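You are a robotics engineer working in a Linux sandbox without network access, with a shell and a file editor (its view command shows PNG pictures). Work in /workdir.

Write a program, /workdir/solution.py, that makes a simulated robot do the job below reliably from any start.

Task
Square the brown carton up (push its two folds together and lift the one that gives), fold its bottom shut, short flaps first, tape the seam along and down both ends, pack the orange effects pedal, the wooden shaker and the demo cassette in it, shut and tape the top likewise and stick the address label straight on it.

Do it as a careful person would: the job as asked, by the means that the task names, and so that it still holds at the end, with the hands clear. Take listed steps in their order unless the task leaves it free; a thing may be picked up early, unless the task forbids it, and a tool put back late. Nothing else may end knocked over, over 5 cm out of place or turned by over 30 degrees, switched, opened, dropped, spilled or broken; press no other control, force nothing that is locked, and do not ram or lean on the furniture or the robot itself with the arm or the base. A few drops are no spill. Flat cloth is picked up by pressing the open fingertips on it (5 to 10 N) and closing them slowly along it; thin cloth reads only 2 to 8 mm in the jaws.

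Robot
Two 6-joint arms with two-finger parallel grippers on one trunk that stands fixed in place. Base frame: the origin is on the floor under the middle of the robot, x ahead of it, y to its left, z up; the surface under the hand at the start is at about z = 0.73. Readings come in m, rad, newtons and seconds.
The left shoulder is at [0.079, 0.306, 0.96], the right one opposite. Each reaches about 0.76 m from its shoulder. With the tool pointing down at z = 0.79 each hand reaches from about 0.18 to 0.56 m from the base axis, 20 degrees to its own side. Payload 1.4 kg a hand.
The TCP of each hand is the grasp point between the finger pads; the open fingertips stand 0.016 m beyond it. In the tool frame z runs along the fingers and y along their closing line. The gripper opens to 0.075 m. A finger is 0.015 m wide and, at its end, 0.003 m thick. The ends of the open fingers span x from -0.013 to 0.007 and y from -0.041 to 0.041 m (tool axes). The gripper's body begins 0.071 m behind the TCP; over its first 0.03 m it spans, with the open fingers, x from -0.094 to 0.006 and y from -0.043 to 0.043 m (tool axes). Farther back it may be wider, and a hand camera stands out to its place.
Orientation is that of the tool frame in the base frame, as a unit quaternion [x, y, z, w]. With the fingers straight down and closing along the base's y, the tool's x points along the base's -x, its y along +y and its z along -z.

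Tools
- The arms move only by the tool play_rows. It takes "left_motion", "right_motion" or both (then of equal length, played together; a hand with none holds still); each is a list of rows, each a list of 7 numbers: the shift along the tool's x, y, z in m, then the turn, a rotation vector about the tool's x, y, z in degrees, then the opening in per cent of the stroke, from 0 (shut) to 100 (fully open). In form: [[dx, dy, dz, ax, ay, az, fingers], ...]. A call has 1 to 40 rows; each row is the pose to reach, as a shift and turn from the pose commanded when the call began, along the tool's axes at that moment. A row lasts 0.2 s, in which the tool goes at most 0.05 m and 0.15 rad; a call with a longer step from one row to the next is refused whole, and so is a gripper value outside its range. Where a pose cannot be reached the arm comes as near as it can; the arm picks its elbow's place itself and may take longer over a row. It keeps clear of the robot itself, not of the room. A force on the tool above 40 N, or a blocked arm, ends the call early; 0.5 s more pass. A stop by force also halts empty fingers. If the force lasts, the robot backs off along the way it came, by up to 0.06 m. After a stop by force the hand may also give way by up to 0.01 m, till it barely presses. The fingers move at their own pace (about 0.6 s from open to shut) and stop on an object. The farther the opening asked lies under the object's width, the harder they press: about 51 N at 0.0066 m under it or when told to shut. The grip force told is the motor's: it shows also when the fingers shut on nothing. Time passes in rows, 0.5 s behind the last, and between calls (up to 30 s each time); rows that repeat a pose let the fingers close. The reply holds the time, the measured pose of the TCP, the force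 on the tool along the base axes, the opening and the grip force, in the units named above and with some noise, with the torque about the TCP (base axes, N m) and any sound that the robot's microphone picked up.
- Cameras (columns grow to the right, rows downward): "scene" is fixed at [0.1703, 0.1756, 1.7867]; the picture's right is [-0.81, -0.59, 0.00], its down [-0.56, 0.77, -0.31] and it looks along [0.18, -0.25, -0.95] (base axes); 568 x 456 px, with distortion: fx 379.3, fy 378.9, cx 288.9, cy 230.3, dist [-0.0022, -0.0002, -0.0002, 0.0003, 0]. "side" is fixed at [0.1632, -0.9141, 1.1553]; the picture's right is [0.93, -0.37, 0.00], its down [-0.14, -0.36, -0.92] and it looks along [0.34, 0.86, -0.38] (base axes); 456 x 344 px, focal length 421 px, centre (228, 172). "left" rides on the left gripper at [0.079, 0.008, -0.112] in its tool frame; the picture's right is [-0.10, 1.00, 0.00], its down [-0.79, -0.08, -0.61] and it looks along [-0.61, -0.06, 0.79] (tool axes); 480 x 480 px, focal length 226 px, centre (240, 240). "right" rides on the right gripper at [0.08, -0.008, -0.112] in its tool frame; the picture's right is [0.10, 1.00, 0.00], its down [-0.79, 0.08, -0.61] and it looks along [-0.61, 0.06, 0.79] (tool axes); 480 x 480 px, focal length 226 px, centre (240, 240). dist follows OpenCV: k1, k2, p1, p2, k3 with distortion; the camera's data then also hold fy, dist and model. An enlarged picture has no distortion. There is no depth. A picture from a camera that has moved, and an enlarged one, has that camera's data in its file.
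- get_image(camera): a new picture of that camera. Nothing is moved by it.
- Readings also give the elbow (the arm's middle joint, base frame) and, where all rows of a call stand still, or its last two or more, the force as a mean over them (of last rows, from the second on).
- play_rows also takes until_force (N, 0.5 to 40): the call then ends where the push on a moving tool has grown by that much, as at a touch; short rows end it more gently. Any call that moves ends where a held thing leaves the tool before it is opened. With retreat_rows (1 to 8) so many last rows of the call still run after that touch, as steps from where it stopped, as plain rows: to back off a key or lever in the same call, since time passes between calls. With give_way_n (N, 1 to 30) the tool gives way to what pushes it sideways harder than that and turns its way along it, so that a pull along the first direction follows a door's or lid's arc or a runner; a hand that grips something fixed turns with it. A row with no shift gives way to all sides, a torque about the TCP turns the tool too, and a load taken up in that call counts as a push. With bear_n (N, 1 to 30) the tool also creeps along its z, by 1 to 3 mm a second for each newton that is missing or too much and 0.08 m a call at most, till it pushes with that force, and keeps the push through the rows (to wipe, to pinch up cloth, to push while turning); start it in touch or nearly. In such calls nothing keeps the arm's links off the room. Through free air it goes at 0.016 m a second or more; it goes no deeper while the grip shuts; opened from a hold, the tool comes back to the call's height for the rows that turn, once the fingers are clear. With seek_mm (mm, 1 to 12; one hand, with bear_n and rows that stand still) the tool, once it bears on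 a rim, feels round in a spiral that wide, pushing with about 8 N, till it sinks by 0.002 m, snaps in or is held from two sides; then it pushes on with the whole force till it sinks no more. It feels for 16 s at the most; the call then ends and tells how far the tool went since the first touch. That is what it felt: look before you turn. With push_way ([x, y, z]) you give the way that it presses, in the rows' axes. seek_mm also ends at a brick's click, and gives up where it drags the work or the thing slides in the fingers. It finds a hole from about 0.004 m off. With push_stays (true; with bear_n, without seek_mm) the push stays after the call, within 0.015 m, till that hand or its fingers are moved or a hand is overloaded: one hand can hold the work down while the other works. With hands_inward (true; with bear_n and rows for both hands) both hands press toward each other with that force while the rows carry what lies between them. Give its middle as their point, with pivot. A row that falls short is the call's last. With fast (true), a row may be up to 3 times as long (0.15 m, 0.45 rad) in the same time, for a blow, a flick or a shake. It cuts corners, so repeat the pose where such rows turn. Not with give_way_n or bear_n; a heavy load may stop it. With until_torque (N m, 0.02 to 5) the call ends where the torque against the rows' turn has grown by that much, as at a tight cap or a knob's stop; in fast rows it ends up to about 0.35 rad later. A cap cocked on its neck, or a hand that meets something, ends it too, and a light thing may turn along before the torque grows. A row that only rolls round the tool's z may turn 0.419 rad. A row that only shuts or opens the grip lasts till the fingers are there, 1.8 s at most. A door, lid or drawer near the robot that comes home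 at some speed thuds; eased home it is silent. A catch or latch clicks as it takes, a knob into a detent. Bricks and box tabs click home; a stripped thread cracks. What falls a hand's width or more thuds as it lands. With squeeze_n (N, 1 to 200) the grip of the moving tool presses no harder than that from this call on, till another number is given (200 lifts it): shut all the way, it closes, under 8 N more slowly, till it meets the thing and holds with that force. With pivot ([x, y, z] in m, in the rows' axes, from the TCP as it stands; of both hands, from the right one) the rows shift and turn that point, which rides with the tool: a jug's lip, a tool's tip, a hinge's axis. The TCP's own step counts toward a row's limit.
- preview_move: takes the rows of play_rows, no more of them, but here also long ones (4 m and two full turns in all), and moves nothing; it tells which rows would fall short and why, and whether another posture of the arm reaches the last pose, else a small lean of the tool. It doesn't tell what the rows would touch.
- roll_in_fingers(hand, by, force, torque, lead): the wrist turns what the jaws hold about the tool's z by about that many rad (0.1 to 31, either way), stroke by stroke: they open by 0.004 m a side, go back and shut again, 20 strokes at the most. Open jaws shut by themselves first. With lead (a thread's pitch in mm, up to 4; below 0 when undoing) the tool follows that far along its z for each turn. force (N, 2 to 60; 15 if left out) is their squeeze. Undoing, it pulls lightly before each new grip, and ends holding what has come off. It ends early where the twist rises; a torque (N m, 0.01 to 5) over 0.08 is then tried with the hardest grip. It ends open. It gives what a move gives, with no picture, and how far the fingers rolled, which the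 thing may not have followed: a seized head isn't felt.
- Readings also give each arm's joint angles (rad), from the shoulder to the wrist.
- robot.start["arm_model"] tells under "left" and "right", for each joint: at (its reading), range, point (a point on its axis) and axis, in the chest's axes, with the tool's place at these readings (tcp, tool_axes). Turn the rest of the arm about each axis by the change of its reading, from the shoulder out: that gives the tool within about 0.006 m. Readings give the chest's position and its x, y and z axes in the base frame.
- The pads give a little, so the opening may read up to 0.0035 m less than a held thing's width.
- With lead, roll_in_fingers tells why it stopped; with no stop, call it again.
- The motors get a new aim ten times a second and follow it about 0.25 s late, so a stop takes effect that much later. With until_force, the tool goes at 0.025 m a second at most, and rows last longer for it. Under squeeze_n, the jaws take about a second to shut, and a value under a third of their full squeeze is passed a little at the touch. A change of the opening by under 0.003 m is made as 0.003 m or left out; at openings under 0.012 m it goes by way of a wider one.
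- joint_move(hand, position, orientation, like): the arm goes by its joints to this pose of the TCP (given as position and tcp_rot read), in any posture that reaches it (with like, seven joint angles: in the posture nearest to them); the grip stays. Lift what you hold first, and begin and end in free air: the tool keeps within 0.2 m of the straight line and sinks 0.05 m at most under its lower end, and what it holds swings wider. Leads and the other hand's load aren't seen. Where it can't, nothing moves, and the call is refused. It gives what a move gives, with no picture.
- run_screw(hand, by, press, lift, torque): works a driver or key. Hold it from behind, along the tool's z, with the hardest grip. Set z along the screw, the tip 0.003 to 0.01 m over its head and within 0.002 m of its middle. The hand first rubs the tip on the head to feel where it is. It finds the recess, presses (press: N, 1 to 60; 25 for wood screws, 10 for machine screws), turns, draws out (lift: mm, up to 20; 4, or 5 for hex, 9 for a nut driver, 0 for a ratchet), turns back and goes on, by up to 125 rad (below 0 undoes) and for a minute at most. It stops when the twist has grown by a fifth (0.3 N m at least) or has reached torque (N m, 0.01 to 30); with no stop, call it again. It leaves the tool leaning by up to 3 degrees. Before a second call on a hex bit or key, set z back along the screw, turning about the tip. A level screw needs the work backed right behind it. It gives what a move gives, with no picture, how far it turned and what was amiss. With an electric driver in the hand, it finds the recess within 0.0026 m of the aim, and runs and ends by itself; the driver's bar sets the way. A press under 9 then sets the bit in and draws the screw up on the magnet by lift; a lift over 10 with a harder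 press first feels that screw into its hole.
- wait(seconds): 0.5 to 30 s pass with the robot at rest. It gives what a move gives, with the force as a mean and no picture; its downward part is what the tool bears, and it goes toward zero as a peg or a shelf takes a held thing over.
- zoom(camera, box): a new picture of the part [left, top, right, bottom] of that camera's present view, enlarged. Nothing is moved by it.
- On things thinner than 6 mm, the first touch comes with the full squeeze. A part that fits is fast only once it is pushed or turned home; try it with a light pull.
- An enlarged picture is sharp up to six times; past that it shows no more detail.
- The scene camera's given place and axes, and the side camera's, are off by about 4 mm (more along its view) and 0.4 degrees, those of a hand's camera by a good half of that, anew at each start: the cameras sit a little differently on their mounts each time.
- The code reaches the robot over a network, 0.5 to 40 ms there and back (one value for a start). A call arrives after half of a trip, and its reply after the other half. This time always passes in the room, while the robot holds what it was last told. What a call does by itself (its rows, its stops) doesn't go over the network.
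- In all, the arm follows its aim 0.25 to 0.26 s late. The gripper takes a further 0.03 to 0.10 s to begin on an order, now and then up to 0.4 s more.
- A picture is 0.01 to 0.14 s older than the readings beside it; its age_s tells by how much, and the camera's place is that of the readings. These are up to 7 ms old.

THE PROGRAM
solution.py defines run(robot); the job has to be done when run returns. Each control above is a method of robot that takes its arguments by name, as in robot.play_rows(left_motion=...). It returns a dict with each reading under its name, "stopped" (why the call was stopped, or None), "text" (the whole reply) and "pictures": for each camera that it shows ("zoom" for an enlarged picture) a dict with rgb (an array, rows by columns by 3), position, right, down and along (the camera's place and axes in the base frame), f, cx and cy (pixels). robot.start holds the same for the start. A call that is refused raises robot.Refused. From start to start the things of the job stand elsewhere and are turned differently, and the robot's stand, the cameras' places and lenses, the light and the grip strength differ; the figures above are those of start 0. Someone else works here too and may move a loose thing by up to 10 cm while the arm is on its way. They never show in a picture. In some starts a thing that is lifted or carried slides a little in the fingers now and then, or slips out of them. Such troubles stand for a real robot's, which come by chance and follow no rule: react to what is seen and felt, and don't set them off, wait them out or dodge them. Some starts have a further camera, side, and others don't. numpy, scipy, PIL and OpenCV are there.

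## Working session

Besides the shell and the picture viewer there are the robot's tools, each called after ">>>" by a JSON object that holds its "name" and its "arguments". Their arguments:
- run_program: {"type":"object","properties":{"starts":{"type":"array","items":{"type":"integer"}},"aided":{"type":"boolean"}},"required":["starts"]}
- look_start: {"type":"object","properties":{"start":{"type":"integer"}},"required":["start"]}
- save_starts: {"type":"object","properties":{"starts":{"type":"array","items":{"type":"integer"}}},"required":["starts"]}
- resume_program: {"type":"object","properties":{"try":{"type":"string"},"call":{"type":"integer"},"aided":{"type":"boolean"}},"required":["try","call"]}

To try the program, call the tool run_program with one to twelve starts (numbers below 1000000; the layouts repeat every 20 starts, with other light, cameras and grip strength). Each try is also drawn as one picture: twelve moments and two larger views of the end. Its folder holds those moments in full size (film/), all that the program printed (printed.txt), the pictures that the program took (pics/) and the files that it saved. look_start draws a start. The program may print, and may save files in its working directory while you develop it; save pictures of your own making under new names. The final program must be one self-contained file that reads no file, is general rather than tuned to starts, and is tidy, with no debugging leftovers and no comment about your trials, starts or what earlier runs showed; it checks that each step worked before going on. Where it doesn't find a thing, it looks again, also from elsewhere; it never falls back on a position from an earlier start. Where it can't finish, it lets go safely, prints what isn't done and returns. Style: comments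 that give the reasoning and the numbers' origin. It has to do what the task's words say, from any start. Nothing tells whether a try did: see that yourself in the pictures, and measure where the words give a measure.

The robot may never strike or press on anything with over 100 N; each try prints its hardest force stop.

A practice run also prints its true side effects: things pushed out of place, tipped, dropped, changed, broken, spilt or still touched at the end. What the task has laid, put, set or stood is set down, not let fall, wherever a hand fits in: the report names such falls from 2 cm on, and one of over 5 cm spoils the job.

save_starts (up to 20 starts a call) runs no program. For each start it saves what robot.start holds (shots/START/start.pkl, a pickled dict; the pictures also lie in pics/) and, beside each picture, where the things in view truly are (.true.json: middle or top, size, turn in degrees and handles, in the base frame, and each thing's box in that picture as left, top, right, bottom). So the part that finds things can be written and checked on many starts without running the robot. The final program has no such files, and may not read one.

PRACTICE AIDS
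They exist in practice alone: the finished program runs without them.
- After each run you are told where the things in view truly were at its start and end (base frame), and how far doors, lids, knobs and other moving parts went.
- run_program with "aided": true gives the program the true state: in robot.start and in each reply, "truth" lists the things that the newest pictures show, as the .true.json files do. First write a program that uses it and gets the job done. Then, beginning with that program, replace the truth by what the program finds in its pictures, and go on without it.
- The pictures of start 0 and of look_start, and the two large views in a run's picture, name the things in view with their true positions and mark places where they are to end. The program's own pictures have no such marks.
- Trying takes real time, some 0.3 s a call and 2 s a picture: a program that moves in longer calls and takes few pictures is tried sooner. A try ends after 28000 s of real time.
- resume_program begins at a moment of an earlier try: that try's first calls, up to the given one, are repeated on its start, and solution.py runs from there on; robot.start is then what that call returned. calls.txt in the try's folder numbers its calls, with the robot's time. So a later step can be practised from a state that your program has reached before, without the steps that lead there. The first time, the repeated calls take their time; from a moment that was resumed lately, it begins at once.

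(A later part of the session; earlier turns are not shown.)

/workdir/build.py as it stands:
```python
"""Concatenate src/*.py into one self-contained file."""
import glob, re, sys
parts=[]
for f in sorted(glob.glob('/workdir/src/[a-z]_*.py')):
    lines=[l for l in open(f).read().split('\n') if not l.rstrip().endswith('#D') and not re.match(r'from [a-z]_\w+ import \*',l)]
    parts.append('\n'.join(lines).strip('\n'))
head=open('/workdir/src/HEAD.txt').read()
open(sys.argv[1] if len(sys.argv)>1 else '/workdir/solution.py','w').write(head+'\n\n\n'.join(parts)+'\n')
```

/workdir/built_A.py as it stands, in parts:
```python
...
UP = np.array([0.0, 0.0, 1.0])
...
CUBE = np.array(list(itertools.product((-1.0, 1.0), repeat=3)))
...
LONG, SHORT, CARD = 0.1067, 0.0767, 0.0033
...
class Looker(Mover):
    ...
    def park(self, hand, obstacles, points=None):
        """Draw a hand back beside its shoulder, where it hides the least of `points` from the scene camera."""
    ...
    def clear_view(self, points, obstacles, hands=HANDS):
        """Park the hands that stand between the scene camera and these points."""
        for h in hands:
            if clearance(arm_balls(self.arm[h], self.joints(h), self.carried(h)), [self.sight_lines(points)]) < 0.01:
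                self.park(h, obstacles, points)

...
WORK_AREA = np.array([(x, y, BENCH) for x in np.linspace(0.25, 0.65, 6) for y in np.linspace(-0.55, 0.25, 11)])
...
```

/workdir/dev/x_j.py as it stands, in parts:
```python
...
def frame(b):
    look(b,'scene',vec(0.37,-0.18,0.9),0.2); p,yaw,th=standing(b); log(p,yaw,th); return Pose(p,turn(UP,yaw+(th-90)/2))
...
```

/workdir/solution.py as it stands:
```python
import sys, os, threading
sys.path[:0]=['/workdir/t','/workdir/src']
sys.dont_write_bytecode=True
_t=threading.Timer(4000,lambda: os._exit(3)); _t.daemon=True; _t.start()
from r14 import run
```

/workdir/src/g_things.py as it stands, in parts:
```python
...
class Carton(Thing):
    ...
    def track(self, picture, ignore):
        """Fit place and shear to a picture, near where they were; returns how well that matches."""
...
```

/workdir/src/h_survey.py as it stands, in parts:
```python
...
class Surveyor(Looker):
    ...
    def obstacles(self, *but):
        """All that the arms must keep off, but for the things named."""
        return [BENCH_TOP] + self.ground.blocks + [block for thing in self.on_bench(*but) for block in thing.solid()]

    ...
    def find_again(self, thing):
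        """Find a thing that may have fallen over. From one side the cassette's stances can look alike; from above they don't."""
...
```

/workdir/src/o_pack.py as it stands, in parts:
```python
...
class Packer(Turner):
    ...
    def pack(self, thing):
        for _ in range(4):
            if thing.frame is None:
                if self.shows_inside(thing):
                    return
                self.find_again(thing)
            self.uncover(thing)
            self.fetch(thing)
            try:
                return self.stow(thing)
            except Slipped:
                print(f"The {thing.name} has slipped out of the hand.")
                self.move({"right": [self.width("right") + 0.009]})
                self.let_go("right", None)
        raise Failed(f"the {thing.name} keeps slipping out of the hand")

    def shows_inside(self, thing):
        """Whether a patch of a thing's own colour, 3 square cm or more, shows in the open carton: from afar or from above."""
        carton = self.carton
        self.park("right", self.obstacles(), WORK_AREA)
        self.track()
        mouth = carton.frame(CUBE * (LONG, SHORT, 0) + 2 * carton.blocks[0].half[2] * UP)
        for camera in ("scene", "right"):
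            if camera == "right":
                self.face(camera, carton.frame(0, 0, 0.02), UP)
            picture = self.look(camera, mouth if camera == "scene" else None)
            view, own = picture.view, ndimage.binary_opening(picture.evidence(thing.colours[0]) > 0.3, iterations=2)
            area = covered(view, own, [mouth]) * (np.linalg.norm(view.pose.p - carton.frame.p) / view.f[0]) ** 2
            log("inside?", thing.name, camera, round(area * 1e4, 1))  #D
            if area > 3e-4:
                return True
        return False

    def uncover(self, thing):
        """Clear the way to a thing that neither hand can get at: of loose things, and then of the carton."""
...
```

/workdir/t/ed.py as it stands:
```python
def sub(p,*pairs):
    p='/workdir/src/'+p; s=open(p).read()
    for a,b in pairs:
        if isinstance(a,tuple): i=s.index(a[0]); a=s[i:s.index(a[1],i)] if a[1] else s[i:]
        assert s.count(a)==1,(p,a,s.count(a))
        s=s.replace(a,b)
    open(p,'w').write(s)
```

```bash
cd /workdir; sed -n 79,112p src/h_survey.py; grep -n "def covered" -A12 src/*.py | cut -c1-200; grep -n "def evidence" -A22 src/*.py | cut -c1-200; grep -n "colours" src/*.py | cut -c1-200 | head -20; grep -n "slipped\|inside?\|find" runs/119_start53/log.txt runs/119_start79/log.txt runs/119_start105/log.txt | tail -30
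```

```text
                close = self.look("scene", np.vstack(thing.shape(flat_pose(*found[0][0]))))
                place, match = thing.fit([close], found[0][0], others, (0.005, 0.005, 4))
                shown = thing.shown(close, flat_pose(*place), others)
                if match > thing.least_match and max(shown) > 0.2 and self.possible(thing)(thing.middle(flat_pose(*place))):
                    thing.frame = flat_pose(*place)
                    # With much of a part hidden or outside the picture, a thing might be turned any way.
                    return thing is self.carton or min(shown) > 0.4
        return False

    def search_by_hand(self, thing, obstacles):
        """Look for a thing with the hands' cameras, which see behind what hides it from the scene camera."""
        others = [hull for other in self.on_bench(thing) for hull in other.shape()]
        spots = [] if thing.frame is None else [thing.middle()]
        for spot in spots + [vec(x, y, BENCH) for x, y in ((0.3, 0), (0.45, -0.15), (0.45, 0.15), (0.4, -0.45), (0.6, -0.25))]:
            hand = HANDS[int(spot[1] < -0.05)]
            for pose in self.viewpoints(hand, spot, obstacles + [UNKNOWN], 3):
                self.travel(hand, pose, obstacles + [UNKNOWN])
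                self.wait()
                picture = self.look(hand)
                found = thing.candidates(picture, self.possible(thing), others)
                if found and found[0][1] > 0.6:
                    thing.frame = flat_pose(*thing.fit([picture], found[0][0], others, (0.005, 0.005, 4))[0])
                    return True
            self.park(hand, obstacles + [UNKNOWN])
        return False

    def find(self, thing, obstacles=None):
        obstacles = self.obstacles() if obstacles is None else obstacles
        if not (self.search(thing, obstacles) or self.search_by_hand(thing, obstacles)):
            raise Failed(f"the {thing.name} is not to be seen")
        # Carton and label look the same when turned half round; the one lies with x to the right, the other with x ahead.
        if thing is self.carton and thing.frame.R[1, 0] > 0 or thing.name == "label" and thing.frame.R[0, 0] < 0:
            thing.frame = thing.frame.turned(UP, 180, thing.middle())

src/d_sight.py:73:def covered(view, evidence, hulls):
src/d_sight.py-74-    return float(np.vdot(evidence, silhouette(view, hulls).astype(np.float32)))
src/d_sight.py-75-
src/d_sight.py-76-
src/d_sight.py-77-def best_fit(score, start, steps, rounds=3):
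src/d_sight.py-78-    """The parameters near `start` with the highest score; `steps` are their likely errors."""
src/d_sight.py-79-    x, steps = np.array(start, float), np.array(steps, float)
src/d_sight.py-80-    for size in 0.35 ** np.arange(rounds):
src/d_sight.py-81-        simplex = np.vstack([0 * x, np.eye(len(x))]) - 1 / (len(x) + 1)
src/d_sight.py-82-        simplex[0] = 0
src/d_sight.py-83-        found = optimize.minimize(lambda d: -score(x + d * steps * size), 0 * x, method="Nelder-Mead",
src/d_sight.py-84-                                  options=dict(initial_simplex=simplex, xatol=0.06, fatol=1e9, maxfev=60 * len(x)))
src/d_sight.py-85-        x = x + found.x * steps * size
src/d_sight.py:58:    def evidence(self, *names):
src/d_sight.py-59-        """From 1 where a pixel has one of these colours to -1 where it has another; 0 where it can't be told."""
src/d_sight.py-60-        if names[-1] == "white":
src/d_sight.py-61-            # Paper is 0.45 to 0.8 lighter than the bench in log terms; other grey things here are darker than it.
src/d_sight.py-62-            white = np.minimum(self.evidence("grey"), np.clip((self.light - 0.1) * 5, -1, 1)) * ~self.hidden
src/d_sight.py-63-            return np.where(white > 0, white, self.evidence(*names[:-1])) if names[:-1] else white
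src/d_sight.py-64-        own = np.min([self.far[name] for name in names], 0)
src/d_sight.py-65-        other = np.min([far for name, far in self.far.items() if name not in names], 0)
src/d_sight.py-66-        evidence = np.clip(2 * (other - own) / (other + own), -1, 1) * self.trust
src/d_sight.py-67-        if names[0] not in COLD:
src/d_sight.py-68-            # Shade and sheen turn one warm colour into another, so those speak only weakly against each other.
src/d_sight.py-69-            evidence[(evidence < 0) & (other < np.min([self.far[name] for name in COLD], 0))] *= 0.15
src/d_sight.py-70-        return evidence.astype(np.float32)
src/d_sight.py-71-
src/d_sight.py-72-
src/d_sight.py-73-def covered(view, evidence, hulls):
src/d_sight.py-74-    return float(np.vdot(evidence, silhouette(view, hulls).astype(np.float32)))
src/d_sight.py-75-
src/d_sight.py-76-
src/d_sight.py-77-def best_fit(score, start, steps, rounds=3):
src/d_sight.py-78-    """The parameters near `start` with the highest score; `steps` are their likely errors."""
src/d_sight.py-79-    x, steps = np.array(start, float), np.array(steps, float)
src/d_sight.py-80-    for size in 0.35 ** np.arange(rounds):
--
src/g_things.py:43:    def evidence(self, picture, ignore):
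src/g_things.py-44-        """Evidence of the thing's colours, with its print and knobs filled in and the `ignore` hulls left out."""
src/g_things.py-45-        evidence = picture.evidence(*self.colours)
src/g_things.py-46-        if ignore:
src/g_things.py-47-            evidence = evidence * (silhouette(picture.view, ignore) == 0)
src/g_things.py-48-        inside = ndimage.binary_fill_holes(evidence > 0) & (picture.evidence("bench") <= 0)
src/g_things.py-49-        return np.where(inside, np.abs(evidence), evidence)
src/g_things.py-50-
src/g_things.py-51-    def fit(self, pictures, guess, ignore=(), steps=(0.012, 0.012, 10), rounds=3):
src/g_things.py-52-        """The best place near `guess` (x, y, degrees), and how well it matches in the best picture."""
src/g_things.py-53-        maps = [self.evidence(picture, ignore) for picture in pictures]
src/g_things.py-54-
src/g_things.py-55-        def score(place):
src/g_things.py-56-            shape = self.shape(flat_pose(*place))
src/g_things.py-57-            return sum(covered(picture.view, evidence, shape) for picture, evidence in zip(pictures, maps))
src/g_things.py-58-
src/g_things.py-59-        place = best_fit(score, guess, steps, rounds)
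src/g_things.py-60-        shape = self.shape(flat_pose(*place))
src/g_things.py-61-        return place, max(agreement(picture.view, evidence, shape) for picture, evidence in zip(pictures, maps))
src/g_things.py-62-
src/g_things.py-63-    def shown(self, picture, frame, ignore):
src/g_things.py-64-        """For each of its parts: the share of it that a picture shows in its colours, 0.65 to 1 when all is in sight."""
src/g_things.py-65-        view, coloured = picture.view, self.evidence(picture, ignore) > 0
src/d_sight.py:45:    """A view with its colours sorted out. `hidden` marks what the robot itself covers."""
src/d_sight.py:59:        """From 1 where a pixel has one of these colours to -1 where it has another; 0 where it can't be told."""
src/g_things.py:18:    """A rigid thing, known by its colours and its shape. Its frame has z up and lies on the bench.
src/g_things.py:21:    `hulls` are the convex parts that have these colours, `blocks` all that it fills.
src/g_things.py:30:    def __init__(self, name, colours, hulls, blocks):
src/g_things.py:31:        self.name, self.colours, self.hulls, self.blocks = name, colours, hulls, blocks
src/g_things.py:44:        """Evidence of the thing's colours, with its print and knobs filled in and the `ignore` hulls left out."""
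src/g_things.py:45:        evidence = picture.evidence(*self.colours)
src/g_things.py:64:        """For each of its parts: the share of it that a picture shows in its colours, 0.65 to 1 when all is in sight."""
src/g_things.py:72:        middle, mark = np.vstack(self.hulls).mean(0), picture.evidence(self.colours[0]) > 0
src/g_things.py:96:        mark = (picture.evidence(self.colours[0]) > 0) & (self.evidence(picture, ignore) != 0)
src/m_tape.py:159:        carton.reshape(flaps=np.full(4, 90.0), colours=("card", "tape"))
src/o_pack.py:38:            view, own = picture.view, ndimage.binary_opening(picture.evidence(thing.colours[0]) > 0.3, iterations=2)
src/p_label.py:18:        if "white" not in carton.colours:
src/p_label.py:23:            carton.reshape(colours=carton.colours + ("white",))
runs/119_start53/log.txt:208:inside? shaker scene 0.3
runs/119_start53/log.txt:209:inside? shaker right 322.7
runs/119_start53/log.txt:218:inside? cassette scene 0.0
runs/119_start53/log.txt:219:inside? cassette right 0.0
runs/119_start79/log.txt:262:inside? effects pedal scene 0.0
runs/119_start79/log.txt:263:inside? effects pedal right 0.0
runs/119_start79/log.txt:271:inside? effects pedal scene 0.0
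runs/119_start79/log.txt:272:inside? effects pedal right 0.0
runs/119_start79/log.txt:299:inside? shaker scene 146.7
runs/119_start79/log.txt:311:inside? cassette scene 0.0
runs/119_start79/log.txt:312:inside? cassette right 0.0
runs/119_start105/log.txt:195:inside? shaker scene 13.5
runs/119_start105/log.txt:204:inside? cassette scene 0.0
runs/119_start105/log.txt:205:inside? cassette right 0.0
```

```bash
cd /workdir/t; python3 - <<'E'
from ed import sub
sub('o_pack.py',('''            if thing.frame is None:
                if self.shows_inside(thing):
                    return
                self.find_again(thing)
            self.uncover(thing)
''','''            if thing.frame is None and self.has_fallen_in(thing):
                return
            self.uncover(thing)
'''),
('''    def shows_inside(self, thing):
        """Whether a patch of a thing's own colour, 3 square cm or more, shows in the open carton: from afar or from above."""
        carton = self.carton
        self.park("right", self.obstacles(), WORK_AREA)
        self.track()
''','''    def has_fallen_in(self, thing):
        """Look for a thing that has slipped out of the hand: True if it is in the carton, False once it is found on the bench."""
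        self.park("right", self.obstacles(), WORK_AREA)
        self.track()
        # Shaded card can pass for wood, so for the shaker the carton counts only after the whole bench has been searched.
        wooden = thing.name == "shaker"
        if not wooden and self.shows_inside(thing):
            return True
        try:
            self.find_again(thing)
        except Failed:
            thing.frame = None
            if wooden and self.shows_inside(thing):
                return True
            raise
        return False

    def shows_inside(self, thing):
        """Whether a patch of a thing's own colour shows in the open carton, from afar or from above.

        3 square cm are more than a stray glint, and 100 are more than any of the three things shows.
        """
        carton = self.carton
        self.park("right", self.obstacles(), WORK_AREA)
'''),
('''            if area > 3e-4:
''','''            if 3e-4 < area < 100e-4:
'''))
E
cd /workdir; grep -n "PEDAL\|SHAKER\|CASSETTE" src/a_base.py src/g_things.py | head; grep -n '"effects pedal"\|"shaker"\|"cassette"' src/g_things.py | cut -c1-220; grep -n "def let_go" -A14 src/*.py | cut -c1-200; grep -n "def on_bench" -A6 src/*.py | cut -c1-200; cat src/q_job.py
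```

```text
107:        super().__init__("cassette", ("blue", "yellow"), [], [])
250:    pedal = Thing("effects pedal", ("orange", "tape", "yellow"), [upright(0.092, 0.039, 0.031).corners()], [upright(0.092, 0.04, 0.039)])
253:    shaker = Thing("shaker", ("wood", "card"), [bar], [upright(0.1, 0.036, 0.036)])
src/j_handle.py:282:    def let_go(self, hand, frame):
src/j_handle.py-283-        thing, _ = self.held.pop(hand)
src/j_handle.py-284-        thing.frame, self.load[hand] = frame, np.zeros((0, 4))
src/j_handle.py-285-
src/j_handle.py-286-    def put(self, hand, frame):
src/j_handle.py-287-        """Set what a hand holds down on the bench."""
src/j_handle.py-288-        thing, tool = self.held[hand]
src/j_handle.py-289-        pose = frame * tool
src/j_handle.py-290-        self.make_way(hand, pose)
src/j_handle.py-291-        self.travel(hand, self.bearing_load(hand, pose.moved(0.035 * UP)), self.obstacles(), speed=0.15)
src/j_handle.py-292-        self.check_hold(hand)
src/j_handle.py-293-        self.settle(hand, pose.moved(0.012 * UP), self.bearing_load(hand, pose.moved(0.012 * UP)))
src/j_handle.py-294-        self.move({hand: pose.moved(-0.004 * UP)}, speed=0.04, hold=1)
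src/j_handle.py-295-        self.move({hand: [self.opening_for(thing)]}, hold=3)
src/j_handle.py-296-        self.let_go(hand, frame)
src/h_survey.py:31:    def on_bench(self, *but):
src/h_survey.py-32-        return [thing for thing in self.things.values() if thing.frame is not None and thing not in but]
src/h_survey.py-33-
src/h_survey.py-34-    def obstacles(self, *but):
src/h_survey.py-35-        """All that the arms must keep off, but for the things named."""
src/h_survey.py-36-        return [BENCH_TOP] + self.ground.blocks + [block for thing in self.on_bench(*but) for block in thing.solid()]
src/h_survey.py-37-
from p_label import *


class Worker(Labeller):
    """The whole job."""

    def steps(self):
        """Each step goes on from whatever it finds, so it can be tried again."""
        return [("find the things", self.survey),
                ("square the carton up", lambda: (self.reserve((FIRST_TOP, SECOND_TOP)), self.square())),
                ("stand it up", lambda: self.stand((FIRST_TOP, SECOND_TOP))),
                ("fold its bottom shut", self.shut),
                ("tape the bottom", self.secure),
                ("turn it over", self.turn_over),
                *[(f"pack the {name}", lambda name=name: self.pack(self.things[name])) for name in STOWAGE],
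                ("fold its top shut", self.shut),
                ("tape the top", self.secure),
                ("stick the label on", self.label),
                ("put the tape gun back", self.tidy)]

    def shut(self):
        if self.carton.sealed and not self.carton.folded:
            self.bring_to_work((SECOND_TOP,))
        self.close()
        self.bring_to_work((self.carton.top(),))

    def secure(self):
        """Tape an end; a long flap that stands too upright to be held down is first folded anew."""
        long_flaps = self.carton.flaps[2:]
        if long_flaps.min() < 35:
            self.doubt(2 + long_flaps.argmin())
            self.shut()
        self.seal()

    def tidy(self):
        """Lay the tape gun where it was found, or as near to that as the carton lets it."""
        gun = self.things["tape gun"]
        self.find(gun)
        far, angle = gun.frame.gap(gun.home)
        if far > 0.025 or angle > 15 * DEG:
            shifts = flat_pose(*grid((-0.02, 0, 0.02), (-0.02, 0, 0.02), (-15, 0, 15)))
            frames = gun.home * Pose(shifts.p - BENCH * UP, shifts.R)
            frames = frames[self.has_room(gun, frames)]
            self.shift(gun, frames, -10 * np.linalg.norm(frames.p - gun.home.p, axis=1) - np.abs(bearing((gun.home.inv() * frames).R[..., 0])) / 50)
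        for hand in HANDS:
            self.park(hand, self.obstacles(), np.vstack(self.carton.shape()))

    def withdraw(self):
        """Set down what the hands hold, and take them clear."""
        for hand in HANDS:
            if hand not in self.held:
                now = self.pose(hand)
                self.move({hand: [now] + [self.width(hand) + 0.01] * 3 + [now * Pose(-0.04 * UP)]}, speed=0.06, squeeze_n=200)
                self.load[hand] = np.zeros((0, 4))
                self.park(hand, self.obstacles(), WORK_AREA)
        for hand in list(self.held):
            if self.width(hand) < 0.01:
                self.lost(hand)
            else:
                self.put_back(hand)

    def attempt(self, step):
        """Try a step up to four times; returns what went wrong the last time, or None."""
        carton, failure, self.least_ease = self.carton, None, 0.0
        for _ in range(4):
            try:
                if failure:
                    self.withdraw()
                    if carton.frame is not None:
                        self.track("flat", "lying", "standing")
                if isinstance(failure, Cramped):
                    self.least_ease -= 0.1
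                    if carton.stance == "standing":
                        self.drag(*self.work_places((carton.top(),)))
                        self.bring_to_work((carton.top(),))
                    elif carton.stance == "flat":
                        self.lay_out()
                    elif not carton.sealed:
                        self.spread(0)  # which also lays the tube where its mouth can be reached
                step()
                return None
            except Exception as trouble:  # whatever it is, the hands must not be left in the work
                log("TROUBLE", traceback.format_exc()[-700:])  #D
                print(f"Trouble at {self.state['t']:.0f} s: {trouble}.")
                failure = trouble
        return failure


def run(robot):
    worker = Worker(robot)
    steps = worker.steps()
    for k, (_, step) in enumerate(steps):
        failure = worker.attempt(step)
        if failure:
            worker.attempt(worker.withdraw)
            print(f"Stopped, because {failure}. Not done: " + "; ".join(name for name, _ in steps[k:]) + ".")
            return
    print("The carton is packed, taped and labelled.")
```

```bash
cd /workdir/t; python3 - <<'E'
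from ed import sub
sub('o_pack.py',('''        carton = self.carton
        self.park("right", self.obstacles(), WORK_AREA)
        mouth = carton.frame(CUBE * (LONG, SHORT, 0) + 2 * carton.blocks[0].half[2] * UP)
''','''        carton = self.carton
        mouth = carton.frame(CUBE * (LONG, SHORT, 0) + 2 * carton.blocks[0].half[2] * UP)
        self.clear_view(mouth, self.obstacles())
'''))
E
cd /workdir; grep -n "def clear_view" -A14 src/*.py | cut -c1-200; python3 build.py; python3 -m py_compile solution.py; wc solution.py; grep -n "log(\|#D\|truth\|traceback\|open(" solution.py | head; python3 - <<'E'
import ast,builtins,symtable
src=open('/workdir/solution.py').read()
t=ast.parse(src)
import importlib.util
spec=importlib.util.spec_from_file_location('s','/workdir/solution.py'); m=importlib.util.module_from_spec(spec); spec.loader.exec_module(m)
def walk(st):
    for s in st.get_symbols():
        if s.is_global() and s.is_referenced() and not hasattr(m,s.get_name()) and not hasattr(builtins,s.get_name()): print('undefined',s.get_name(),st.get_name())
    for c in st.get_children(): walk(c)
walk(symtable.symtable(src,'s','exec'))
attrs={n.attr for n in ast.walk(t) if isinstance(n,ast.Attribute) and isinstance(n.value,ast.Name) and n.value.id=='self' and isinstance(n.ctx,ast.Load)}
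defs={n.name for n in ast.walk(t) if isinstance(n,ast.FunctionDef)}|{n.attr for n in ast.walk(t) if isinstance(n,ast.Attribute) and isinstance(n.ctx,ast.Store)}|{x.id for n in ast.walk(t) if isinstance(n,ast.ClassDef) for b in n.body if isinstance(b,ast.Assign) for tg in b.targets for x in ast.walk(tg) if isinstance(x,ast.Name)}
print('unknown attrs',attrs-defs)
used={n.attr for n in ast.walk(t) if isinstance(n,ast.Attribute)}|{n.id for n in ast.walk(t) if isinstance(n,ast.Name) and isinstance(n.ctx,ast.Load)}
print('unused defs',{n.name for n in ast.walk(t) if isinstance(n,ast.FunctionDef)}-used)
E
diff <(cat built_A.py) solution.py | grep -c '^[<>]'
```

```text
src/f_look.py:89:    def clear_view(self, points, obstacles, hands=HANDS):
src/f_look.py-90-        """Park the hands that stand between the scene camera and these points."""
src/f_look.py-91-        for h in hands:
src/f_look.py-92-            if clearance(arm_balls(self.arm[h], self.joints(h), self.carried(h)), [self.sight_lines(points)]) < 0.01:
src/f_look.py-93-                self.park(h, obstacles, points)
src/f_look.py-94-
src/f_look.py-95-    def showing(self, hand, point, obstacles):
src/f_look.py-96-        """Poses that show a point to the hand's camera, and their ease."""
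src/f_look.py-97-        axes = orientations(80)
src/f_look.py-98-        camera = Pose(R=axes) * CAMERA[hand]
src/f_look.py-99-        # The fingers cover the lower part of the picture, so the point goes a little above its middle.
src/f_look.py-100-        line = unit(camera.R[..., 2] - 0.3 * camera.R[..., 1])
src/f_look.py-101-        poses = Pose(np.vstack([point - far * line - camera.p for far in (0.25, 0.33)]), np.vstack([axes, axes]))
src/f_look.py-102-        poses = poses[np.tile(camera.R[:, 2, 2], 2) < -0.5]
src/f_look.py-103-        return poses, self.ease(hand, poses, list(obstacles) + [self.other(hand)], (), 0.0)
  3222  21659 176581 solution.py
659:    logs = np.log(cv2.GaussianBlur(rgb.astype(np.float32), (0, 0), 0.8) + 4)
undefined hand top
undefined side top
undefined x0 top
undefined x1 top
undefined rim top
undefined inset top
undefined zs top
undefined xs top
undefined half top
undefined i top
undefined j top
undefined x top
undefined y top
undefined self top
unknown attrs {'shear', 'flaps', '__dict__', 'sealed'}
unused defs {'__getitem__', '__call__', '__mul__', 'run'}
108
```

```bash
cd /workdir; cp solution.py built_B.py; cp -r src old/src_120
```

```text
(no output)
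```

>>> {"name": "run_program", "arguments": {"starts": [112,113,114,115,116,117,118,119,120,121,122,123]}}

```text
start 112: the program ran to its end; ended at 809 s after 399 calls; force stops 8, the hardest at 47 N; side effects: pk carton back bottom is still touched; pk gun is still touched; picture: runs/120_start112/film.png
truly, at the start (base frame, m): brown carton middle [0.478, -0.008, 0.732], turned -123.0 degrees; orange effects pedal middle [0.617, -0.136, 0.749], turned 33.0 degrees; brown carton inside top [0.441, 0.016, 0.808], turned -123.0 degrees; wooden shaker middle [0.561, 0.253, 0.748], turned -28.0 degrees; demo cassette middle [0.53, -0.227, 0.765], turned -114.0 degrees; address label middle [0.646, 0.128, 0.805], turned -152.0 degrees; brown carton back bottom flap middle [0.322, -0.085, 0.741], turned to 0.0 degrees (shut 90.0, open 0.0); brown carton back wall middle [0.396, -0.133, 0.741], turned to 178.0 degrees (shut 90.0, open 0.0); brown carton front bottom flap middle [0.404, 0.041, 0.732], turned to 0.0 degrees (shut 90.0, open 0.0); brown carton back top flap middle [0.47, -0.182, 0.741], turned to 0.0 degrees (shut 90.0, open 0.0); brown carton left bottom flap middle [0.424, 0.064, 0.738], turned to 0.0 degrees (shut 90.0, open 0.0); brown carton left wall middle [0.495, 0.017, 0.738], turned to 2.0 degrees (shut 90.0, open 0.0); red tape gun middle [0.267, -0.332, 0.759], turned -45.0 degrees; brown carton front top flap middle [0.552, -0.057, 0.732], turned to 0.0 degrees (shut 90.0, open 0.0); brown carton left top flap middle [0.566, -0.029, 0.738], turned to 0.0 degrees (shut 90.0, open 0.0); label feeder middle [0.658, 0.105, 0.767], turned -152.0 degrees
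truly, at the end (base frame, m): brown carton middle [0.235, -0.317, 0.88], turned -75.0 degrees; orange effects pedal middle [0.617, -0.136, 0.749], turned 33.0 degrees; brown carton inside top [0.314, -0.302, 0.917], turned -75.0 degrees; wooden shaker middle [0.561, 0.253, 0.748], turned -28.0 degrees; demo cassette middle [0.135, -0.241, 0.738], turned 113.0 degrees; address label middle [0.646, 0.128, 0.805], turned -152.0 degrees; brown carton right bottom flap middle [0.331, -0.366, 0.908], turned to 89.7 degrees (shut 90.0, open 0.0); red tape gun middle [0.433, -0.429, 0.93], turned -68.0 degrees; brown carton right wall middle [0.336, -0.396, 0.856], turned to 91.0 degrees (shut 90.0, open 0.0); brown carton back bottom flap middle [0.351, -0.289, 0.92], turned to 89.7 degrees (shut 90.0, open 0.0); brown carton back wall middle [0.381, -0.272, 0.867], turned to 89.0 degrees (shut 90.0, open 0.0); brown carton front bottom flap middle [0.273, -0.318, 0.949], turned to 53.7 degrees (shut 90.0, open 0.0); brown carton right top flap middle [0.324, -0.383, 0.773], turned to 2.3 degrees (shut 90.0, open 0.0); brown carton left bottom flap middle [0.296, -0.235, 0.929], turned to 92.6 degrees (shut 90.0, open 0.0); brown carton back top flap middle [0.36, -0.263, 0.782], turned to 15.1 degrees (shut 90.0, open 0.0); brown carton left wall middle [0.28, -0.193, 0.891], turned to 91.0 degrees (shut 90.0, open 0.0)
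truly, parts that move: brown carton back bottom flap turns from 90 (shut) to 0 (open) degrees: 0 at the start, -4.3 to 90.6 on the way, 89.7 at the end; brown carton back wall turns from 90 (shut) to 0 (open) degrees: 178 at the start, 45 to 178 on the way, 89 at the end; brown carton front bottom flap turns from 90 (shut) to 0 (open) degrees: 0 at the start, -1.4 to 90.4 on the way, 53.7 at the end; brown carton back top flap turns from 90 (shut) to 0 (open) degrees: 0 at the start, -3.3 to 18.6 on the way, 15.1 at the end; brown carton left bottom flap turns from 90 (shut) to 0 (open) degrees: 0 at the start, 0 to 172 on the way, 92.6 at the end; brown carton left wall turns from 90 (shut) to 0 (open) degrees: 2 at the start, 2 to 135 on the way, 91 at the end; brown carton front top flap turns from 90 (shut) to 0 (open) degrees: 0 at the start, -0.6 to 5.2 on the way, 2.4 at the end; brown carton left top flap turns from 90 (shut) to 0 (open) degrees: 0 at the start, 0 to 4.6 on the way, 0.9 at the end
Trouble at 186 s: row 22 steps farther than a row can; nothing moved.
Trouble at 729 s: a move was stopped: stopped in row 30 (right hand): the force on the tool passed its limit at 44 N (the readings are from after the stop); the commanded pose is now the measured one.
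Trouble at 742 s: a move was stopped: stopped in row 9 (right hand): the force on the tool passed its limit at 40 N (the readings are from after the stop); the commanded pose is now the measured one.
Trouble at 753 s: a move was stopped: stopped in row 9 (right hand): the force on the tool passed its limit at 40 N (the readings are from after the stop); the commanded pose is now the measured one.
Trouble at 761 s: a move was stopped: stopped in row 10 (right hand): the force on the tool passed its limit at 47 N (the readings are from after the stop); the commanded pose is now the measured one.
Trouble at 764 s: row 22 steps farther than a row can; nothing moved.
Trouble at 785 s: a move was stopped: stopped in row 12 (right hand): the force on the tool passed its limit at 45 N (the readings are from after the stop); the commanded pose is now the measured one.
Trouble at 798 s: a move was stopped: stopped in row 12 (right hand): the force on the tool passed its limit at 46 N (the readings are from after the stop); the commanded pose is now the measured one.
Trouble at 809 s: a move was stopped: stopped in row 11 (right hand): the force on the tool passed its limit at 47 N (the readings are from after the stop); the commanded pose is now the measured one.
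Stopped, because a move was stopped: stopped in row 10 (right hand): the force on the tool passed its limit at 47 N (the readings are from after the stop); the commanded pose is now the measured one. Not done: tape the bottom; turn it over; pack the effects pedal; pack the shaker; pack the cassette; fold its top shut; tape the top; stick the label on; put the tape gun back.

start 113: the program ran to its end; ended at 1258 s after 667 calls; force stops 0; side effects: none; picture: runs/120_start113/film.png
truly, at the start (base frame, m): brown carton middle [0.274, -0.117, 0.732], turned -71.0 degrees; orange effects pedal middle [0.52, -0.047, 0.749], turned -163.0 degrees; brown carton inside top [0.231, -0.131, 0.808], turned -71.0 degrees; wooden shaker middle [0.259, 0.141, 0.748], turned 177.0 degrees; demo cassette middle [0.518, -0.237, 0.765], turned -68.0 degrees; address label middle [0.455, 0.132, 0.805], turned -78.0 degrees; brown carton back wall middle [0.322, -0.258, 0.741], turned to 178.0 degrees (shut 90.0, open 0.0); brown carton back top flap middle [0.406, -0.23, 0.741], turned to 0.0 degrees (shut 90.0, open 0.0); brown carton right wall middle [0.332, -0.287, 0.734], turned to 2.0 degrees (shut 90.0, open 0.0); brown carton back bottom flap middle [0.238, -0.287, 0.741], turned to 0.0 degrees (shut 90.0, open 0.0); brown carton left top flap middle [0.344, -0.061, 0.738], turned to 0.0 degrees (shut 90.0, open 0.0); brown carton left wall middle [0.264, -0.088, 0.738], turned to 2.0 degrees (shut 90.0, open 0.0); brown carton right top flap middle [0.412, -0.259, 0.734], turned to -0.0 degrees (shut 90.0, open 0.0); brown carton right bottom flap middle [0.252, -0.314, 0.734], turned to -0.0 degrees (shut 90.0, open 0.0); brown carton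 front top flap middle [0.358, -0.088, 0.732], turned to 0.0 degrees (shut 90.0, open 0.0); label feeder middle [0.481, 0.137, 0.767], turned -78.0 degrees
truly, at the end (base frame, m): brown carton middle [0.503, -0.137, 0.782], turned -55.0 degrees; orange effects pedal middle [0.453, -0.229, 0.757], turned 124.0 degrees; brown carton inside top [0.44, -0.18, 0.738], turned -55.0 degrees; wooden shaker middle [0.419, -0.172, 0.754], turned 126.0 degrees; demo cassette middle [0.439, -0.193, 0.768], turned -145.0 degrees; address label middle [0.421, -0.194, 0.835], turned -145.0 degrees; grey baffle middle [0.44, 0.288, 0.741], turned 0.0 degrees; woofer ring middle [0.265, 0.295, 0.735], turned -90.0 degrees; woofer middle [0.265, 0.415, 0.759], turned -90.0 degrees; plywood frame middle [0.44, 0.435, 0.742], turned 0.0 degrees; label feeder middle [0.481, 0.137, 0.767], turned -78.0 degrees; red tape gun middle [0.396, -0.499, 0.759], turned -1.0 degrees; brown carton back wall middle [0.378, -0.226, 0.782], turned to 91.2 degrees (shut 90.0, open 0.0); speaker back panel middle [0.42, 0.615, 0.788], turned -90.0 degrees; brown carton back top flap middle [0.41, -0.205, 0.833], turned to 90.1 degrees (shut 90.0, open 0.0); brown carton right top flap middle [0.479, -0.239, 0.829], turned to 89.9 degrees (shut 90.0, open 0.0)
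truly, parts that move: brown carton back wall turns from 90 (shut) to 0 (open) degrees: 178 at the start, 45 to 178 on the way, 91.2 at the end; brown carton back top flap turns from 90 (shut) to 0 (open) degrees: 0 at the start, -3.5 to 90.5 on the way, 90.1 at the end; brown carton right wall turns from 90 (shut) to 0 (open) degrees: 2 at the start, 2 to 135 on the way, 88.8 at the end; brown carton back bottom flap turns from 90 (shut) to 0 (open) degrees: 0 at the start, -3.9 to 90.3 on the way, 90 at the end; brown carton left top flap turns from 90 (shut) to 0 (open) degrees: 0 at the start, 0 to 170.6 on the way, 96.8 at the end; brown carton left wall turns from 90 (shut) to 0 (open) degrees: 2 at the start, 2 to 135 on the way, 88.8 at the end; brown carton right top flap turns from 90 (shut) to 0 (open) degrees: -0 at the start, -0 to 133.3 on the way, 89.9 at the end; brown carton right bottom flap turns from 90 (shut) to 0 (open) degrees: -0 at the start, -0 to 135.9 on the way, 89.7 at the end
The carton is packed, taped and labelled.

start 114: the program ran to its end; ended at 1218 s after 641 calls; force stops 0; side effects: none; picture: runs/120_start114/film.png
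truly, at the start (base frame, m): brown carton middle [0.329, -0.182, 0.732], turned -80.0 degrees; orange effects pedal middle [0.265, -0.007, 0.749], turned -65.0 degrees; brown carton inside top [0.285, -0.19, 0.808], turned -80.0 degrees; wooden shaker middle [0.383, 0.045, 0.748], turned 15.0 degrees; demo cassette middle [0.527, -0.177, 0.765], turned -92.0 degrees; address label middle [0.479, 0.037, 0.805], turned -77.0 degrees; woofer middle [0.265, 0.365, 0.759], turned -90.0 degrees; brass thumb nut middle [0.3, 0.463, 0.737], turned -90.0 degrees; brass thumb nut middle [0.245, 0.463, 0.737], turned -90.0 degrees; plywood frame middle [0.44, 0.385, 0.742], turned 0.0 degrees; brown carton back wall middle [0.354, -0.33, 0.741], turned to 178.0 degrees (shut 90.0, open 0.0); brown carton back bottom flap middle [0.267, -0.345, 0.741], turned to 0.0 degrees (shut 90.0, open 0.0); brown carton front bottom flap middle [0.242, -0.197, 0.732], turned to 0.0 degrees (shut 90.0, open 0.0); brown carton left wall middle [0.324, -0.152, 0.738], turned to 2.0 degrees (shut 90.0, open 0.0); brown carton left bottom flap middle [0.24, -0.167, 0.738], turned to 0.0 degrees (shut 90.0, open 0.0); woofer ring middle [0.265, 0.245, 0.735], turned -90.0 degrees
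truly, at the end (base frame, m): brown carton middle [0.496, -0.159, 0.782], turned -55.0 degrees; orange effects pedal middle [0.445, -0.253, 0.757], turned -53.0 degrees; brown carton inside top [0.433, -0.203, 0.738], turned -55.0 degrees; wooden shaker middle [0.411, -0.195, 0.754], turned 127.0 degrees; demo cassette middle [0.437, -0.215, 0.768], turned -144.0 degrees; address label middle [0.409, -0.217, 0.835], turned -144.0 degrees; woofer middle [0.265, 0.365, 0.759], turned -90.0 degrees; plywood frame middle [0.44, 0.385, 0.742], turned 0.0 degrees; grey baffle middle [0.44, 0.238, 0.741], turned 0.0 degrees; woofer ring middle [0.265, 0.245, 0.735], turned -90.0 degrees; brass thumb nut middle [0.3, 0.463, 0.737], turned -90.0 degrees; brass thumb nut middle [0.245, 0.463, 0.737], turned -90.0 degrees; label feeder middle [0.504, 0.043, 0.767], turned -77.0 degrees; speaker back panel middle [0.42, 0.565, 0.788], turned -90.0 degrees; red tape gun middle [0.379, -0.552, 0.759], turned 1.0 degrees; brown carton back wall middle [0.373, -0.251, 0.782], turned to 91.9 degrees (shut 90.0, open 0.0)
truly, parts that move: brown carton back wall turns from 90 (shut) to 0 (open) degrees: 178 at the start, 45 to 178 on the way, 91.9 at the end; brown carton back bottom flap turns from 90 (shut) to 0 (open) degrees: 0 at the start, -4.1 to 90.3 on the way, 90 at the end; brown carton front bottom flap turns from 90 (shut) to 0 (open) degrees: 0 at the start, 0 to 90.3 on the way, 90 at the end; brown carton left wall turns from 90 (shut) to 0 (open) degrees: 2 at the start, 2 to 135 on the way, 88.1 at the end; brown carton left bottom flap turns from 90 (shut) to 0 (open) degrees: 0 at the start, 0 to 168.8 on the way, 89.7 at the end; brown carton right wall turns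 from 90 (shut) to 0 (open) degrees: 2 at the start, 2 to 135 on the way, 88.1 at the end; brown carton right bottom flap turns from 90 (shut) to 0 (open) degrees: -0 at the start, -0 to 132.5 on the way, 89.7 at the end; brown carton back top flap turns from 90 (shut) to 0 (open) degrees: 0 at the start, -3.7 to 90.3 on the way, 90 at the end
The carton is packed, taped and labelled.

start 115: the program ran to its end; ended at 1255 s after 661 calls; force stops 0; side effects: none; picture: runs/120_start115/film.png
truly, at the start (base frame, m): brown carton middle [0.398, -0.054, 0.732], turned -85.0 degrees; orange effects pedal middle [0.462, 0.12, 0.749], turned -93.0 degrees; brown carton inside top [0.354, -0.058, 0.808], turned -85.0 degrees; wooden shaker middle [0.32, 0.118, 0.748], turned -128.0 degrees; demo cassette middle [0.649, -0.13, 0.765], turned -113.0 degrees; address label middle [0.577, 0.193, 0.805], turned -112.0 degrees; brown carton front bottom flap middle [0.31, -0.062, 0.732], turned to 0.0 degrees (shut 90.0, open 0.0); brown carton left bottom flap middle [0.311, -0.032, 0.738], turned to 0.0 degrees (shut 90.0, open 0.0); brown carton back bottom flap middle [0.323, -0.212, 0.741], turned to 0.0 degrees (shut 90.0, open 0.0); brown carton left wall middle [0.395, -0.024, 0.738], turned to 2.0 degrees (shut 90.0, open 0.0); brown carton back wall middle [0.411, -0.204, 0.741], turned to 178.0 degrees (shut 90.0, open 0.0); brown carton right bottom flap middle [0.33, -0.241, 0.734], turned to -0.0 degrees (shut 90.0, open 0.0); woofer ring middle [0.365, 0.345, 0.735], turned -90.0 degrees; brown carton right wall middle [0.414, -0.234, 0.734], turned to 2.0 degrees (shut 90.0, open 0.0); brown carton left top flap middle [0.48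, -0.017, 0.738], turned to 0.0 degrees (shut 90.0, open 0.0); brown carton front top flap middle [0.487, -0.046, 0.732], turned to 0.0 degrees (shut 90.0, open 0.0)
truly, at the end (base frame, m): brown carton middle [0.459, -0.19, 0.782], turned -58.0 degrees; orange effects pedal middle [0.408, -0.278, 0.757], turned -58.0 degrees; brown carton inside top [0.394, -0.23, 0.738], turned -58.0 degrees; wooden shaker middle [0.378, -0.22, 0.754], turned 123.0 degrees; demo cassette middle [0.396, -0.243, 0.768], turned 33.0 degrees; address label middle [0.368, -0.241, 0.835], turned -148.0 degrees; woofer ring middle [0.365, 0.345, 0.735], turned -90.0 degrees; woofer middle [0.365, 0.465, 0.759], turned -90.0 degrees; grey baffle middle [0.54, 0.338, 0.741], turned 0.0 degrees; brown carton back wall middle [0.33, -0.274, 0.782], turned to 91.2 degrees (shut 90.0, open 0.0); brown carton back top flap middle [0.362, -0.253, 0.833], turned to 90.1 degrees (shut 90.0, open 0.0); label feeder middle [0.601, 0.184, 0.767], turned -112.0 degrees; plywood frame middle [0.54, 0.485, 0.742], turned 0.0 degrees; brass thumb nut middle [0.4, 0.563, 0.737], turned -90.0 degrees; brass thumb nut middle [0.345, 0.563, 0.737], turned -90.0 degrees; brown carton right top flap middle [0.43, -0.29, 0.829], turned to 89.9 degrees (shut 90.0, open 0.0)
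truly, parts that move: brown carton front bottom flap turns from 90 (shut) to 0 (open) degrees: 0 at the start, -0.1 to 90.4 on the way, 90 at the end; brown carton left bottom flap turns from 90 (shut) to 0 (open) degrees: 0 at the start, 0 to 171.7 on the way, 89.7 at the end; brown carton back bottom flap turns from 90 (shut) to 0 (open) degrees: 0 at the start, -5.7 to 90.3 on the way, 90 at the end; brown carton left wall turns from 90 (shut) to 0 (open) degrees: 2 at the start, 2 to 135 on the way, 88.8 at the end; brown carton back wall turns from 90 (shut) to 0 (open) degrees: 178 at the start, 45 to 178 on the way, 91.2 at the end; brown carton right bottom flap turns from 90 (shut) to 0 (open) degrees: -0 at the start, -0 to 134.7 on the way, 89.7 at the end; brown carton right wall turns from 90 (shut) to 0 (open) degrees: 2 at the start, 2 to 135 on the way, 88.8 at the end; brown carton left top flap turns from 90 (shut) to 0 (open) degrees: 0 at the start, 0 to 165.4 on the way, 91.9 at the end
The carton is packed, taped and labelled.

start 116: the program ran to its end; ended at 1418 s after 764 calls; force stops 0; side effects: none; picture: runs/120_start116/film.png
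truly, at the start (base frame, m): brown carton middle [0.292, -0.272, 0.732], turned -58.0 degrees; orange effects pedal middle [0.363, 0.024, 0.749], turned 142.0 degrees; brown carton inside top [0.254, -0.296, 0.808], turned -58.0 degrees; wooden shaker middle [0.2, 0.025, 0.748], turned 0.0 degrees; demo cassette middle [0.511, -0.192, 0.765], turned -98.0 degrees; address label middle [0.468, -0.037, 0.805], turned -97.0 degrees; brown carton back bottom flap middle [0.295, -0.447, 0.741], turned to 0.0 degrees (shut 90.0, open 0.0); brown carton front bottom flap middle [0.216, -0.319, 0.732], turned to 0.0 degrees (shut 90.0, open 0.0); brown carton back wall middle [0.371, -0.4, 0.741], turned to 178.0 degrees (shut 90.0, open 0.0); brown carton right bottom flap middle [0.314, -0.47, 0.734], turned to -0.0 degrees (shut 90.0, open 0.0); brown carton left bottom flap middle [0.204, -0.291, 0.738], turned to 0.0 degrees (shut 90.0, open 0.0); brown carton left wall middle [0.276, -0.247, 0.738], turned to 2.0 degrees (shut 90.0, open 0.0); brown carton left top flap middle [0.349, -0.202, 0.738], turned to 0.0 degrees (shut 90.0, open 0.0); brown carton back top flap middle [0.446, -0.353, 0.741], turned to 0.0 degrees (shut 90.0, open 0.0); brown carton front top flap middle [0.368, -0.226, 0.732], turned to 0.0 degrees (shut 90.0, open 0.0); label feeder middle [0.494, -0.04, 0.767], turned -97.0 degrees
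truly, at the end (base frame, m): brown carton middle [0.466, -0.231, 0.782], turned -64.0 degrees; orange effects pedal middle [0.405, -0.308, 0.757], turned 118.0 degrees; brown carton inside top [0.397, -0.264, 0.738], turned -64.0 degrees; demo cassette middle [0.401, -0.276, 0.768], turned 28.0 degrees; address label middle [0.374, -0.274, 0.835], turned -154.0 degrees; plywood frame middle [0.44, 0.335, 0.742], turned 0.0 degrees; woofer middle [0.265, 0.315, 0.759], turned -90.0 degrees; grey baffle middle [0.44, 0.188, 0.741], turned 0.0 degrees; woofer ring middle [0.265, 0.195, 0.735], turned -90.0 degrees; speaker back panel middle [0.42, 0.515, 0.788], turned -90.0 degrees; red tape gun middle [0.373, -0.58, 0.759], turned 11.0 degrees; oak parts strip middle [0.275, 0.585, 0.736], turned -90.0 degrees; leaflet middle [0.699, 0.515, 0.863], turned -90.0 degrees; label feeder middle [0.494, -0.04, 0.767], turned -97.0 degrees; brown carton back wall middle [0.331, -0.303, 0.782], turned to 92.6 degrees (shut 90.0, open 0.0); brown carton back top flap middle [0.365, -0.287, 0.833], turned to 90.0 degrees (shut 90.0, open 0.0)
truly, parts that move: brown carton back bottom flap turns from 90 (shut) to 0 (open) degrees: 0 at the start, -4.9 to 90.3 on the way, 90 at the end; brown carton front bottom flap turns from 90 (shut) to 0 (open) degrees: 0 at the start, -0.2 to 90.5 on the way, 90 at the end; brown carton back wall turns from 90 (shut) to 0 (open) degrees: 178 at the start, 45 to 178 on the way, 92.6 at the end; brown carton right bottom flap turns from 90 (shut) to 0 (open) degrees: -0 at the start, -0 to 139 on the way, 89.7 at the end; brown carton left bottom flap turns from 90 (shut) to 0 (open) degrees: 0 at the start, 0 to 169.7 on the way, 89.7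 at the end; brown carton left wall turns from 90 (shut) to 0 (open) degrees: 2 at the start, 2 to 135 on the way, 87.4 at the end; brown carton left top flap turns from 90 (shut) to 0 (open) degrees: 0 at the start, 0 to 172 on the way, 103.2 at the end; brown carton back top flap turns from 90 (shut) to 0 (open) degrees: 0 at the start, -3.3 to 90.4 on the way, 90 at the end
The shaker has slipped out of the hand.
The carton is packed, taped and labelled.

start 117: the program ran to its end; ended at 1187 s after 622 calls; force stops 0; side effects: none; picture: runs/120_start117/film.png
truly, at the start (base frame, m): brown carton middle [0.375, -0.135, 0.732], turned -90.0 degrees; orange effects pedal middle [0.347, 0.056, 0.749], turned -94.0 degrees; brown carton inside top [0.33, -0.135, 0.808], turned -90.0 degrees; wooden shaker middle [0.286, 0.142, 0.748], turned 99.0 degrees; demo cassette middle [0.565, -0.21, 0.765], turned -88.0 degrees; address label middle [0.5, 0.105, 0.805], turned -90.0 degrees; brown carton back bottom flap middle [0.286, -0.285, 0.741], turned to 0.0 degrees (shut 90.0, open 0.0); brown carton back wall middle [0.375, -0.285, 0.741], turned to 178.0 degrees (shut 90.0, open 0.0); brown carton right bottom flap middle [0.29, -0.315, 0.734], turned to -0.0 degrees (shut 90.0, open 0.0); brown carton right wall middle [0.375, -0.315, 0.734], turned to 2.0 degrees (shut 90.0, open 0.0); brown carton front bottom flap middle [0.286, -0.135, 0.732], turned to 0.0 degrees (shut 90.0, open 0.0); brown carton left bottom flap middle [0.29, -0.105, 0.738], turned to 0.0 degrees (shut 90.0, open 0.0); brown carton left wall middle [0.375, -0.105, 0.738], turned to 2.0 degrees (shut 90.0, open 0.0); brown carton back top flap middle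 [0.464, -0.285, 0.741], turned to 0.0 degrees (shut 90.0, open 0.0); brown carton right top flap middle [0.46, -0.315, 0.734], turned to -0.0 degrees (shut 90.0, open 0.0); brown carton front top flap middle [0.464, -0.135, 0.732], turned to 0.0 degrees (shut 90.0, open 0.0)
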